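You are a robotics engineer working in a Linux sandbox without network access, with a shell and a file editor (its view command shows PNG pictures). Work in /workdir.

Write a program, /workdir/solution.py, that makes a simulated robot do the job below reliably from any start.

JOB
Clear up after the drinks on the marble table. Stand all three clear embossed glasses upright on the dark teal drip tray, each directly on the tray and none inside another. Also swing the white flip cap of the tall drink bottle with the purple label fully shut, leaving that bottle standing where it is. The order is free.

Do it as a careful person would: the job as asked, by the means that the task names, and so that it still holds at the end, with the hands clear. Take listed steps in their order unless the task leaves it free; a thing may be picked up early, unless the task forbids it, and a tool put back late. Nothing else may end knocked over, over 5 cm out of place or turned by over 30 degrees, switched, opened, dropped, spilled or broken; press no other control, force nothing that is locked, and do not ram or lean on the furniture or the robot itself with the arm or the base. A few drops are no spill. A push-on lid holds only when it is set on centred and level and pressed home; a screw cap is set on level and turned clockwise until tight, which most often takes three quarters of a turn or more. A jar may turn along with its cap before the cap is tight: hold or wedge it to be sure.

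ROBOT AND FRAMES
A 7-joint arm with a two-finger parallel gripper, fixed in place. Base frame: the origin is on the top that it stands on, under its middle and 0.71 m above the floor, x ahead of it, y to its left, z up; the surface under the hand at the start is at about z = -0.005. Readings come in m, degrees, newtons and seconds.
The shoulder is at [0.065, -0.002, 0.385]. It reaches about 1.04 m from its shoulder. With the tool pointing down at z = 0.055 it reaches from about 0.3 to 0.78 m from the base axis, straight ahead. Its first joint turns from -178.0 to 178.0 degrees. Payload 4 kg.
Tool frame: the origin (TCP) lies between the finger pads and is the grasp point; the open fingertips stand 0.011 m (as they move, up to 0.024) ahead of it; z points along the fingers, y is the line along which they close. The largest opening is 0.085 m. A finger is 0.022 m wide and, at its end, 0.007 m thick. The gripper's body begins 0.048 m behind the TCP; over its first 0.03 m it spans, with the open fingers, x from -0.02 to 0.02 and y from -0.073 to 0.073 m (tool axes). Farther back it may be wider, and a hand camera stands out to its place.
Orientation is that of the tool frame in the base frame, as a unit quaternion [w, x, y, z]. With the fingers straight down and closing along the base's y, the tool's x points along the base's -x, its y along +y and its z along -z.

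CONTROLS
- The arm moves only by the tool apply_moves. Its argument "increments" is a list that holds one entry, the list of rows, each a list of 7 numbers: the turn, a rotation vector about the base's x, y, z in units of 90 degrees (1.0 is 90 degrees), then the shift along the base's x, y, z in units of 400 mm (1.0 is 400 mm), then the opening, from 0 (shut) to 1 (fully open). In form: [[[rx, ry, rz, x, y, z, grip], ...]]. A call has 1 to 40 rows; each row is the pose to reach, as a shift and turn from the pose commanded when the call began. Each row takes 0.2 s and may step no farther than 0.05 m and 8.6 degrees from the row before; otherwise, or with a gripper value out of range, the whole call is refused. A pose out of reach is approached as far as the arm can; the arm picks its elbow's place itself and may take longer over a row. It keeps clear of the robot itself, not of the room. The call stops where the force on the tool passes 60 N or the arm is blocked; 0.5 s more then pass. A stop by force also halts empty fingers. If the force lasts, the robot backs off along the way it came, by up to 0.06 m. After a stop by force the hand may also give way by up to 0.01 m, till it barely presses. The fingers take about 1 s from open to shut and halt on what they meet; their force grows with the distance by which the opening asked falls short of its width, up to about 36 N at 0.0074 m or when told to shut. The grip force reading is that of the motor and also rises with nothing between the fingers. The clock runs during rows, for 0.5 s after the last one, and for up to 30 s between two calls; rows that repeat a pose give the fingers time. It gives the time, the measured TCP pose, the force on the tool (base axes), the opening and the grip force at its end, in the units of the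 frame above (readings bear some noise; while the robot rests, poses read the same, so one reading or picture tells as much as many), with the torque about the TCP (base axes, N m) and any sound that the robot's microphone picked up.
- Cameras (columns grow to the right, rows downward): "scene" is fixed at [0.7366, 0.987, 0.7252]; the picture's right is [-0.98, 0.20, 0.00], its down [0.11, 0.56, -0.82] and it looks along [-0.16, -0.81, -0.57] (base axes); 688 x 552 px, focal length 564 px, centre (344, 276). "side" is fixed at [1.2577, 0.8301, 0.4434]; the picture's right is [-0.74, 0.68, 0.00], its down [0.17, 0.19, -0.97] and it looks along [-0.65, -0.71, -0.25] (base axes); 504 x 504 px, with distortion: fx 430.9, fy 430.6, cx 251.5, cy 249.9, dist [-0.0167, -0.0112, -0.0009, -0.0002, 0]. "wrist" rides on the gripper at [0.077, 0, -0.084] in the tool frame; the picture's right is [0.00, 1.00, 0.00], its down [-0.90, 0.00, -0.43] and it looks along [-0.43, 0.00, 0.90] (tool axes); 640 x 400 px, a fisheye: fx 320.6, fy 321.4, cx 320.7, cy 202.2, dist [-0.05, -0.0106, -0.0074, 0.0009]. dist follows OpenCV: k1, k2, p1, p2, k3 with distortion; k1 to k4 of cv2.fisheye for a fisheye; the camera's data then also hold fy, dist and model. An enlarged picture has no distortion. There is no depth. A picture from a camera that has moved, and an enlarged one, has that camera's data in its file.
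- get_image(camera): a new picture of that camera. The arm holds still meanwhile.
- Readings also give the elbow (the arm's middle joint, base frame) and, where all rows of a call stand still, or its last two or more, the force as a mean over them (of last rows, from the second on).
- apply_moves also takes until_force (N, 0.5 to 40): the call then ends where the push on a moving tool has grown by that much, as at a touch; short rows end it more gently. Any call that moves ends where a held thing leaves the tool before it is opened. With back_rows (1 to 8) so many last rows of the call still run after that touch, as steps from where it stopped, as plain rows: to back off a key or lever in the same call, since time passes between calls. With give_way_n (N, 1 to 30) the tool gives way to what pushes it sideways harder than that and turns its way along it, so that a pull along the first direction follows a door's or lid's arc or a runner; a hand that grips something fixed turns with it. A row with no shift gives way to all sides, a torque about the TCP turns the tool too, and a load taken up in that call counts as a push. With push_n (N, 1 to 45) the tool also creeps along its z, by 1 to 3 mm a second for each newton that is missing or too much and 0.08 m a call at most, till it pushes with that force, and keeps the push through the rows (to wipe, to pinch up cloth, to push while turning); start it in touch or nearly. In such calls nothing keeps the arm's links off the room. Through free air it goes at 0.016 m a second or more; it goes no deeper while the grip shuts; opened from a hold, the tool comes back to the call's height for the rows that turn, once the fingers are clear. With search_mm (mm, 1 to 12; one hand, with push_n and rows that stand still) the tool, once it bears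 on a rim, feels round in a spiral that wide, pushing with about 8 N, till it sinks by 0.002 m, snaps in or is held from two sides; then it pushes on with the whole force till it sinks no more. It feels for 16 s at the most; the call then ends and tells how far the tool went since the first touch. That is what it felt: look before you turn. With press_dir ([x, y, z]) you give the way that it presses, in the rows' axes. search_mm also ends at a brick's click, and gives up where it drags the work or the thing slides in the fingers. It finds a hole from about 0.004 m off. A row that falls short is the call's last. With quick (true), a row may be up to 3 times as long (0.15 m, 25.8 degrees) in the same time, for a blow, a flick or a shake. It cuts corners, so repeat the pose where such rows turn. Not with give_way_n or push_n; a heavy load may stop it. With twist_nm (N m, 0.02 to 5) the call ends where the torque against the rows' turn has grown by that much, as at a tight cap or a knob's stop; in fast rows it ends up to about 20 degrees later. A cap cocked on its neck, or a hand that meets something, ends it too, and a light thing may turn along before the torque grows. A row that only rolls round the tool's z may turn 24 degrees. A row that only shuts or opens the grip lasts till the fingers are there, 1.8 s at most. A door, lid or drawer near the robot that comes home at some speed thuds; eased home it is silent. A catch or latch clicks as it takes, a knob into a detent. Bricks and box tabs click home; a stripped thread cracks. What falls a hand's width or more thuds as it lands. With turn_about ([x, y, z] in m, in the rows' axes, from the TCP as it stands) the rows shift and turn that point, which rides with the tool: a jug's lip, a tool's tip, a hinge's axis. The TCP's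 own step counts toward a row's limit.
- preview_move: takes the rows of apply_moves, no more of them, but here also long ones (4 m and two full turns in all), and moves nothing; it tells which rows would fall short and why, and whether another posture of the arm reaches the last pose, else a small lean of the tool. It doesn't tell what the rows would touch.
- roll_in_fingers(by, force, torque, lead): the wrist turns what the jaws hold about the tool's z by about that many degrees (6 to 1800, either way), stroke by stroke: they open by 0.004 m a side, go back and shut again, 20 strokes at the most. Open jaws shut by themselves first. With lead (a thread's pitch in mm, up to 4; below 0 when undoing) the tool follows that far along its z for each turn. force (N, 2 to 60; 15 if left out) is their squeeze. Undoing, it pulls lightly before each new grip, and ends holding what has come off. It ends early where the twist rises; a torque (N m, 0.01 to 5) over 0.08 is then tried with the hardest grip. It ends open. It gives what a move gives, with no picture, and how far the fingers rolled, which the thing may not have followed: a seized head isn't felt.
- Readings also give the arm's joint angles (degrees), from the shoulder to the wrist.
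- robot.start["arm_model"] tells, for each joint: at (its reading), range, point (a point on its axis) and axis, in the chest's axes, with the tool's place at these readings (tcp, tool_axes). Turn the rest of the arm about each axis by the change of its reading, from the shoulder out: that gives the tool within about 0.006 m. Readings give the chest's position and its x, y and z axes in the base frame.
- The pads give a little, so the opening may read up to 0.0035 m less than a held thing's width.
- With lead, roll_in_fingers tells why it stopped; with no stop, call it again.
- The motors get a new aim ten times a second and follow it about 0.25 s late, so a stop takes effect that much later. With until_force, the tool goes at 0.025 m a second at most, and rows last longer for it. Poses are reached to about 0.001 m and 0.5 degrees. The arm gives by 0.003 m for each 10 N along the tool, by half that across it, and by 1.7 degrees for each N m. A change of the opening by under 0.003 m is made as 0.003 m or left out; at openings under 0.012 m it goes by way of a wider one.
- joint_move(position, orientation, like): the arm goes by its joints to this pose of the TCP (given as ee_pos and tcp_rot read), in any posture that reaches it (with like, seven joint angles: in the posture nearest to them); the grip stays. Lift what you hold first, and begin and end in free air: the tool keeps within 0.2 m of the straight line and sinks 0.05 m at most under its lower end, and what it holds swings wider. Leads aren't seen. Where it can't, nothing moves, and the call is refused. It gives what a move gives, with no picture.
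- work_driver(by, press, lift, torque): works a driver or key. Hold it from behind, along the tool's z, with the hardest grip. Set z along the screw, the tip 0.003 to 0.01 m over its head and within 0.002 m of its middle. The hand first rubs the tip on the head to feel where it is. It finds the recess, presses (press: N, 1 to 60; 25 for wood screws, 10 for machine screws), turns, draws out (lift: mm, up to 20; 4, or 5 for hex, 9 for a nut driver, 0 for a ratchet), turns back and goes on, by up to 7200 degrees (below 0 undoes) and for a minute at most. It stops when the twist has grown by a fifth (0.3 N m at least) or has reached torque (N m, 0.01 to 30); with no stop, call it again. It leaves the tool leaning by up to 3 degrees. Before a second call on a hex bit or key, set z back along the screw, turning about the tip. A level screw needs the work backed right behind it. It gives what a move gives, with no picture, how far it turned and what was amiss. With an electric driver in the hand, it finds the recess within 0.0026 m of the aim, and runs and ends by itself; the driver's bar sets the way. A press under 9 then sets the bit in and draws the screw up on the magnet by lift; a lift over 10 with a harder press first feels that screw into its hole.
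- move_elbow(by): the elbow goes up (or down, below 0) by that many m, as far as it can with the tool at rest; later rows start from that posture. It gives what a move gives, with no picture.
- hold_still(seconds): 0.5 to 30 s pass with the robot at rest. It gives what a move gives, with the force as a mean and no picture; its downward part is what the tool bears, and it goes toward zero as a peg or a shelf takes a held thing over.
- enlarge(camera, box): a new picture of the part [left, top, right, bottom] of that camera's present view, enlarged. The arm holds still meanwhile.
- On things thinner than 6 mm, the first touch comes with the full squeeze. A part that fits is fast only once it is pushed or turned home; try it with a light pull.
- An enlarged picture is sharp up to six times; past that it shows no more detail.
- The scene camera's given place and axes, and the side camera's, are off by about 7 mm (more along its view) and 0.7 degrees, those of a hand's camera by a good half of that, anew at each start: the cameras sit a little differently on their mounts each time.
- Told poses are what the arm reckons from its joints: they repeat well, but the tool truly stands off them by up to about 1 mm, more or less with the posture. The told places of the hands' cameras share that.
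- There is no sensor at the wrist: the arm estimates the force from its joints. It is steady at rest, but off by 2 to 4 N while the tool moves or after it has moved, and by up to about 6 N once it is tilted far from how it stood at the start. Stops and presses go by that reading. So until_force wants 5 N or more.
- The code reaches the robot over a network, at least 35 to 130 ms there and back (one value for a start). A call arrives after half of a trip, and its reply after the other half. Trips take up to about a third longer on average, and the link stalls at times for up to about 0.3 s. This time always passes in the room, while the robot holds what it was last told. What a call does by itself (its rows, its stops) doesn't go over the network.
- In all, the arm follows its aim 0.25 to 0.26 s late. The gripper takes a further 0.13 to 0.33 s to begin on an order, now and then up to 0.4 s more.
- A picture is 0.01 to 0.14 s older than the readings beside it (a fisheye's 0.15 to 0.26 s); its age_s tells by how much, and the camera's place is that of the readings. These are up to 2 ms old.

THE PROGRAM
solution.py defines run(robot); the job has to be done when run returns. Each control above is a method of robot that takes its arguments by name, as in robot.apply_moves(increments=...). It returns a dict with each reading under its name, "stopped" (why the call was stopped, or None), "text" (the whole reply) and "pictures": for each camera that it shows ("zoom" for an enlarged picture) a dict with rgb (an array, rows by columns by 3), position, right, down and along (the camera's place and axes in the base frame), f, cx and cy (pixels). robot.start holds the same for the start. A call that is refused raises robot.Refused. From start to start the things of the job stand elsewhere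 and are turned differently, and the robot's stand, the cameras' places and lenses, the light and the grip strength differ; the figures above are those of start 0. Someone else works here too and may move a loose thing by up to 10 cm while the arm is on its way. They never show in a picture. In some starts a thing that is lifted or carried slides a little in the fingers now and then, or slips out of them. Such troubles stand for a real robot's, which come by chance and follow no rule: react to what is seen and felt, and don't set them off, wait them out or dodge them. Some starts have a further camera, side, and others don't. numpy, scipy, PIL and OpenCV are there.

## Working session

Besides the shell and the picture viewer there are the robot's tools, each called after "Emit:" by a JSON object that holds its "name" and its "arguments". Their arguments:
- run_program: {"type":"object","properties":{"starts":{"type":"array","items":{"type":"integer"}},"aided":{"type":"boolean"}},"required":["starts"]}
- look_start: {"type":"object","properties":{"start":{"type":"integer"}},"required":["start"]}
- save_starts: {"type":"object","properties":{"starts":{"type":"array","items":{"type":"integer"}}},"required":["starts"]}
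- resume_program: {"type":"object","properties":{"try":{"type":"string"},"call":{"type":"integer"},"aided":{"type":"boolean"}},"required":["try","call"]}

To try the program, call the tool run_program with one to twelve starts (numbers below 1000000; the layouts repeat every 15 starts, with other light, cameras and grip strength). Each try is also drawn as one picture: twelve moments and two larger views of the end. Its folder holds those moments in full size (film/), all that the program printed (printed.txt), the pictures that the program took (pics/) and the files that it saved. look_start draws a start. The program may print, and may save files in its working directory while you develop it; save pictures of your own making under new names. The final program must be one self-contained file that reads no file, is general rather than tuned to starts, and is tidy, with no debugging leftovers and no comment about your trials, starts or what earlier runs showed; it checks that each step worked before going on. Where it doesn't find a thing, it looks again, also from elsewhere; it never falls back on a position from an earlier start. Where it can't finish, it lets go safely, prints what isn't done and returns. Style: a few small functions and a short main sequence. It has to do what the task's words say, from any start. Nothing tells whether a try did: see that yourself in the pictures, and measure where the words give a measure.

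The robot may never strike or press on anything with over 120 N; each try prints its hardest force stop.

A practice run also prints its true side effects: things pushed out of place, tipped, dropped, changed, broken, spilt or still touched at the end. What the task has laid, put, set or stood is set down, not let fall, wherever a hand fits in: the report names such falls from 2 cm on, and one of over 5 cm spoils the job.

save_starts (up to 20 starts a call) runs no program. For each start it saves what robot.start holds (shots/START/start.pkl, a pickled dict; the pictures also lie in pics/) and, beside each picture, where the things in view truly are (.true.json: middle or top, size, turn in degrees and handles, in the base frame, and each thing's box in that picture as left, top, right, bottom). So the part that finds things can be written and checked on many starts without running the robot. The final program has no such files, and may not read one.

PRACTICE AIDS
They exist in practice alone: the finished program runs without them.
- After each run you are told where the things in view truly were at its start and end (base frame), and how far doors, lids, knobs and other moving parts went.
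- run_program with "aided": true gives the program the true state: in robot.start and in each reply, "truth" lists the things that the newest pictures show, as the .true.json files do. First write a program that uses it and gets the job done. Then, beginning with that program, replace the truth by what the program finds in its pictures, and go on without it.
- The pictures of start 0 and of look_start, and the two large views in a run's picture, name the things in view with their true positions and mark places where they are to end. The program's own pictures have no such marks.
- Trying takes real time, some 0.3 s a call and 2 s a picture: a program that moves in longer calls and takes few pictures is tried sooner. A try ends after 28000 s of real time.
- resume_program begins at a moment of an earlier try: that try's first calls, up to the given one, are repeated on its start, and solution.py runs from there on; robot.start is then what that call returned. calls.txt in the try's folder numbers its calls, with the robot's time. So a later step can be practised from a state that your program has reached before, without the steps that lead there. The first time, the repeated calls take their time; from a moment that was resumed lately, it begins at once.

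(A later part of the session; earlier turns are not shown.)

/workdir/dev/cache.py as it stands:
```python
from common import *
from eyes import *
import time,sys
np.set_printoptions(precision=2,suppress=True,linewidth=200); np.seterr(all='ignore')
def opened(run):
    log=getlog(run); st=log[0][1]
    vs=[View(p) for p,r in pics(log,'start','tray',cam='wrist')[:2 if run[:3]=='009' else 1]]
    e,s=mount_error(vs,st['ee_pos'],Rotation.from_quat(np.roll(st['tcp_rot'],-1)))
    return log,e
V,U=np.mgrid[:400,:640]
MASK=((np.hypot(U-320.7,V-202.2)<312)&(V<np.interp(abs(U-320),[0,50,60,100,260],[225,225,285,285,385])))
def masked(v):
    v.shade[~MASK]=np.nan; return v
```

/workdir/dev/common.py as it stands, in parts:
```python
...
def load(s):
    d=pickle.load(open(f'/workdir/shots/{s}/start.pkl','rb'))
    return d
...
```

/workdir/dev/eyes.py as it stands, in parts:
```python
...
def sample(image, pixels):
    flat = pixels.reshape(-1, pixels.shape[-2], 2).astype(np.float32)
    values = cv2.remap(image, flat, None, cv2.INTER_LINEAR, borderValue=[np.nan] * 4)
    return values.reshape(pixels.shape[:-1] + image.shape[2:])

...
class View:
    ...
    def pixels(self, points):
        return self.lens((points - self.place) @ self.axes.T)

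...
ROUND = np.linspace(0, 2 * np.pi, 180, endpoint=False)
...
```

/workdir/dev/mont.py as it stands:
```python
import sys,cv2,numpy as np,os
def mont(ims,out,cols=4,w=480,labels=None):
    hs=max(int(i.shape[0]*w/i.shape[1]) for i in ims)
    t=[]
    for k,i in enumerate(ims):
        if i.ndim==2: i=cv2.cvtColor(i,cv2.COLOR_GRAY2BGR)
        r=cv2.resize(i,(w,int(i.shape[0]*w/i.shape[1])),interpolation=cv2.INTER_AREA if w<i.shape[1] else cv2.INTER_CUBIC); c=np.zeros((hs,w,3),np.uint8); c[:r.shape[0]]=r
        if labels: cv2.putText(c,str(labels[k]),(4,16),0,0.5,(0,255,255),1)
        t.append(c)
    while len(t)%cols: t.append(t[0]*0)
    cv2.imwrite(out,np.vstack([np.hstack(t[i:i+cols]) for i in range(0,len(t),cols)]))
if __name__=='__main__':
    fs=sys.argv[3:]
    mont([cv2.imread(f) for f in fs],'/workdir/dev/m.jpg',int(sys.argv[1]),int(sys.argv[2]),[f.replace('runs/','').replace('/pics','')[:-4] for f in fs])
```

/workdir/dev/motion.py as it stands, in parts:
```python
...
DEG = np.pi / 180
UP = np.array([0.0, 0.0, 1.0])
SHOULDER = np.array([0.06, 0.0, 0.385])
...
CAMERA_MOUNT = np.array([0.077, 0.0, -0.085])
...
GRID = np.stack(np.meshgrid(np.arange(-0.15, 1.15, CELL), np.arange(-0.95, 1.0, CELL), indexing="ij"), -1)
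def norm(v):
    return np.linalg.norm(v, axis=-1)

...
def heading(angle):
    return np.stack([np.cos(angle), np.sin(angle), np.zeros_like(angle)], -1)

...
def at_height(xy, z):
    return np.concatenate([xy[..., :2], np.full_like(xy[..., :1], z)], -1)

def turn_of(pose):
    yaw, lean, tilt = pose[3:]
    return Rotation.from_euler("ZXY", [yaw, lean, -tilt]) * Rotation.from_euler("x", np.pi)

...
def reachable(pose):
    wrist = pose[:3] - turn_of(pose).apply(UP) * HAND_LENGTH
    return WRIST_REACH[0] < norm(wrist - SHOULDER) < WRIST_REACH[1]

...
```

View /workdir/dev/m.jpg

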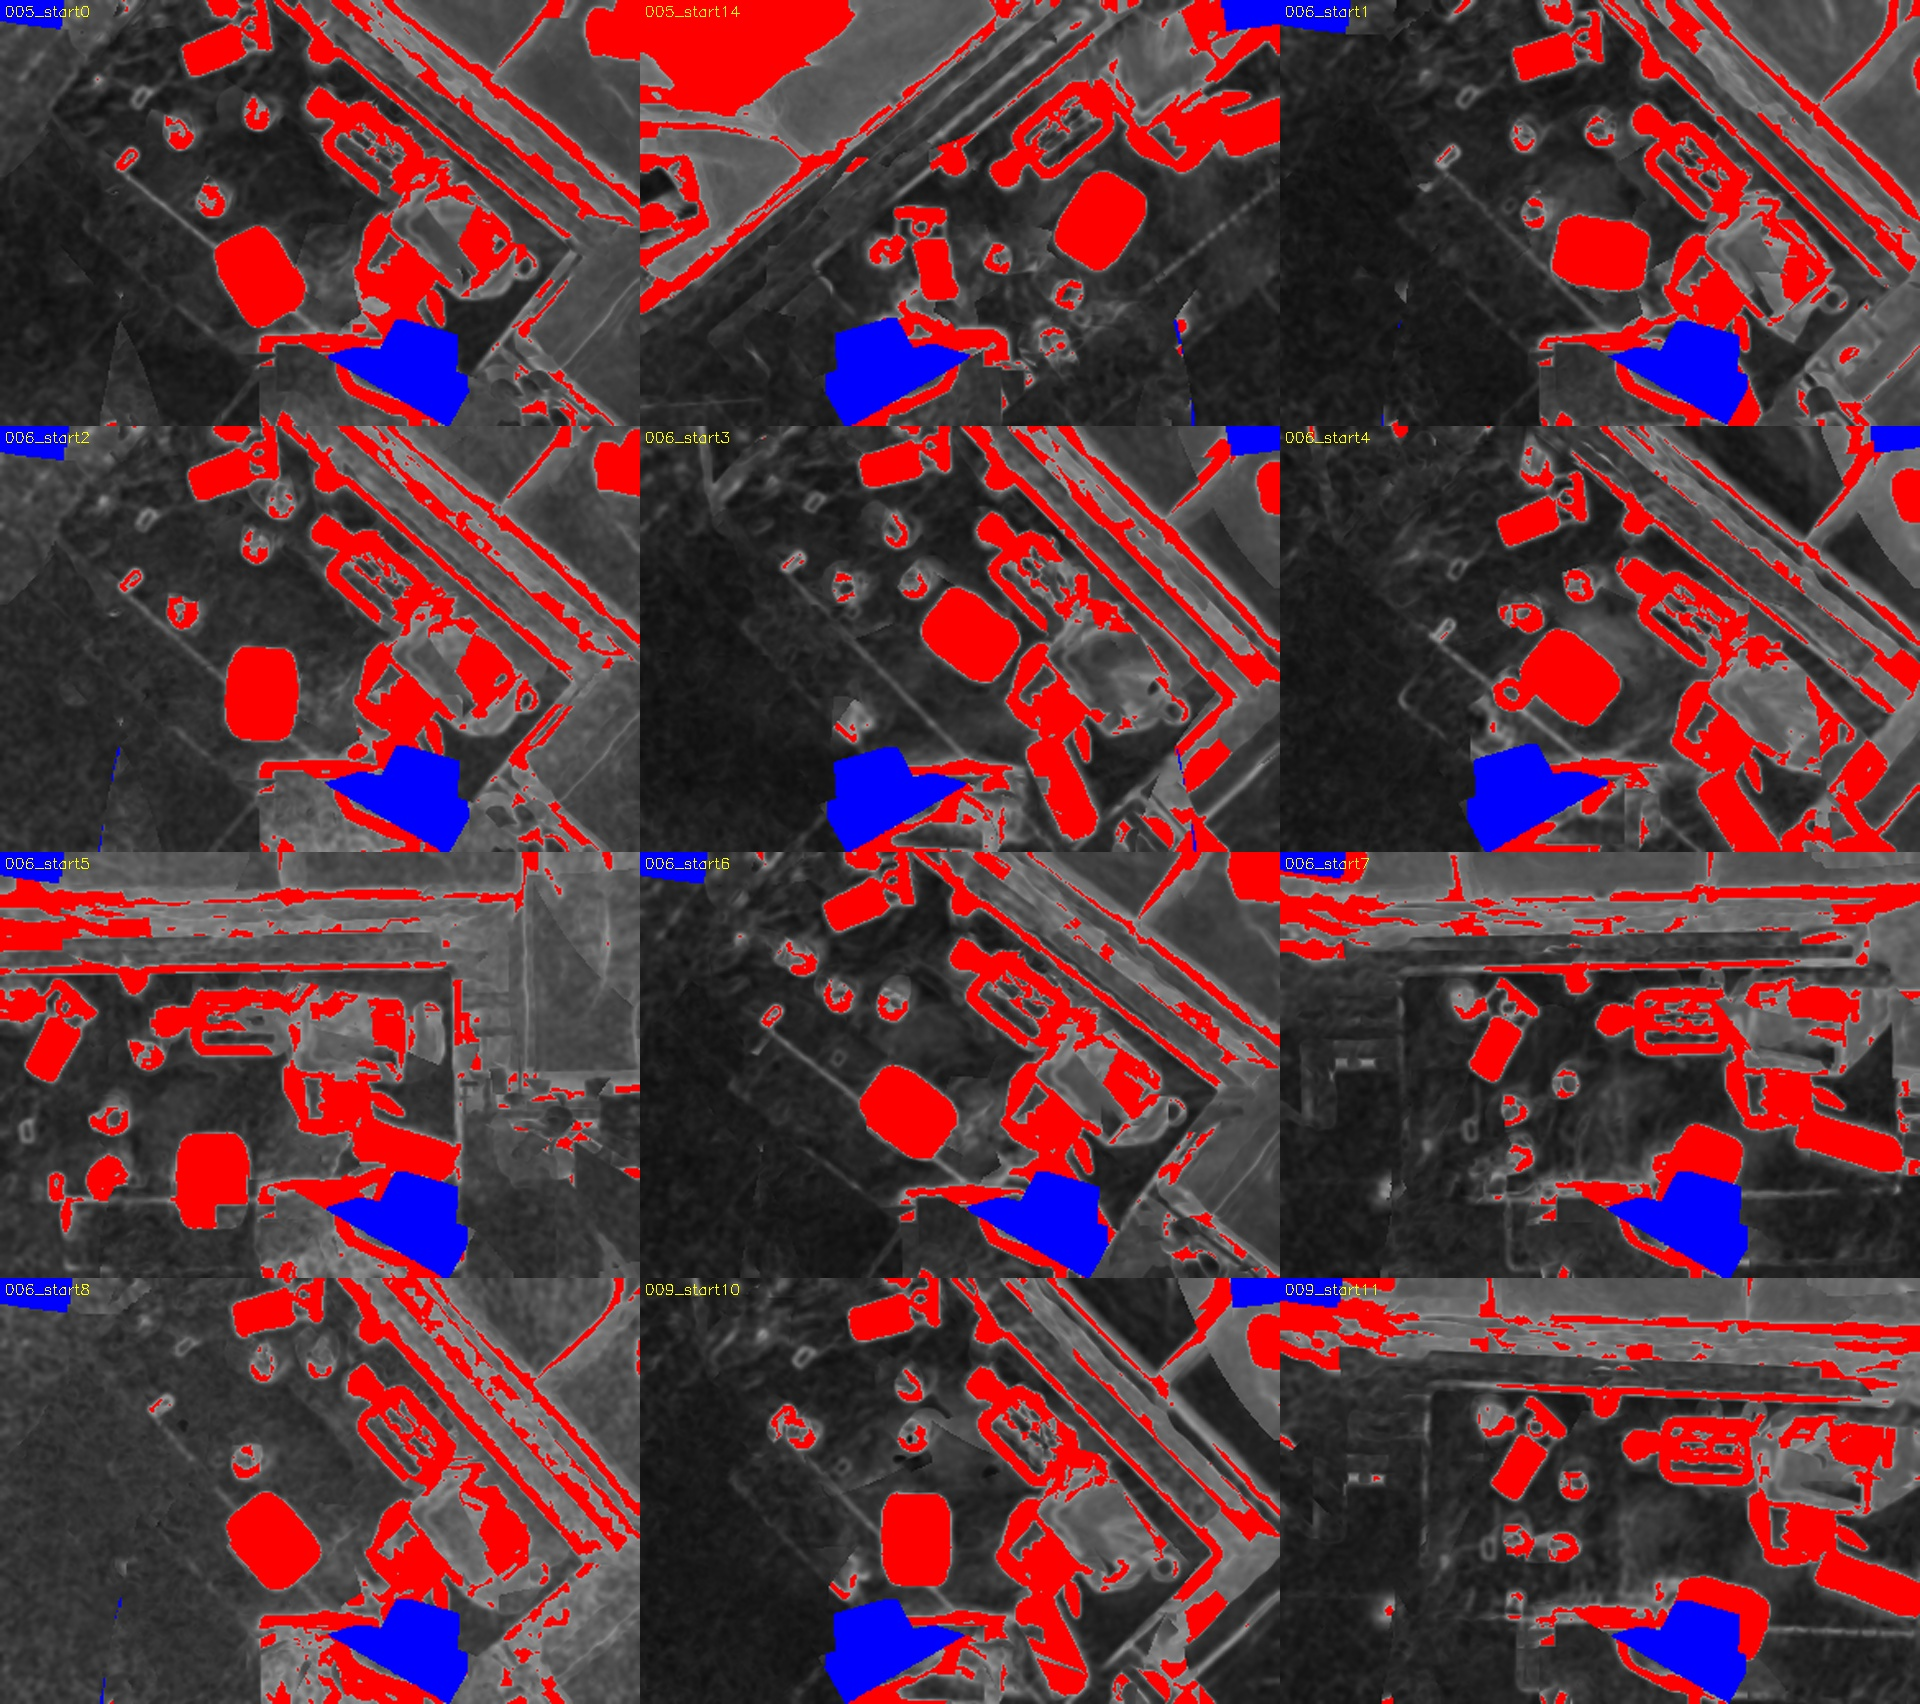

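```bash
cd /workdir/dev && cat > p11.py <<'E'
from cache import *
from mont import mont
st=load(0); pic=st['pictures']['wrist']
OPEN=((np.hypot(U-320.7,V-202.2)<312)&(V<np.interp(abs(U-320),[0,70,85,170,260],[350,350,232,232,330]))).astype(np.float32)
def view(p):
    R=turn_of(p); A=R.apply([[0,1,0],[-.903,0,-.43],[-.43,0,.903]])
    return View({**pic,'position':p[:3]+R.apply(CAMERA_MOUNT),'right':A[0],'down':A[1],'along':A[2]})
def cover(rings):
    P=at_height(GRID,.1); n=0; t=0; b=0
    for r,z,tilt,az in rings:
        for a in az:
            p=np.array([*at_height(SHOULDER+r*heading(a*DEG),z),a*DEG,0,tilt*DEG]); v=view(p); assert reachable(p),p
            ok=np.all([sample(OPEN,v.pixels(P+.045*heading(x)))>.9 for x in ROUND[::20]],0); d=v.place-P
            n=n+(ok&(norm(d[...,:2])<1.0*d[...,2])); t=t+(sample(OPEN,v.pixels(P-.1*UP))>.9)
            b=b+(np.all([sample(OPEN,v.pixels(P+h*UP))>.9 for h in(-.1,0,.09)],0)&(norm(d[...,:2])>.13)&(norm(d)<.75))
    out=[]
    for m in(n,t,b):
        im=np.array([(0,0,0),(0,0,255),(0,200,255),(0,200,0)],np.uint8)[np.minimum(m,3)]
        rr=norm(GRID-SHOULDER[:2]); im[(abs(rr-.22)<.003)|(abs(rr-.95)<.003)|(abs(rr-.6)<.003)|(abs(GRID[...,0]-.06)<.003)]=255; out.append(im[::-1,::-1])
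    return out
A5=(-76,-38,0,38,76); A6=(-80,-48,-16,16,48,80); A7=np.linspace(-81,81,7)
mont(cover([(.36,.42,8,A5),(.55,.42,32,A6)])+cover([(.36,.42,12,A6),(.55,.42,32,A7)])+cover([(.32,.42,0,A5),(.45,.42,20,A5),(.58,.42,35,A6)]),'m.jpg',3,600)
E
python3 p11.py
```

```text
(no output)
```

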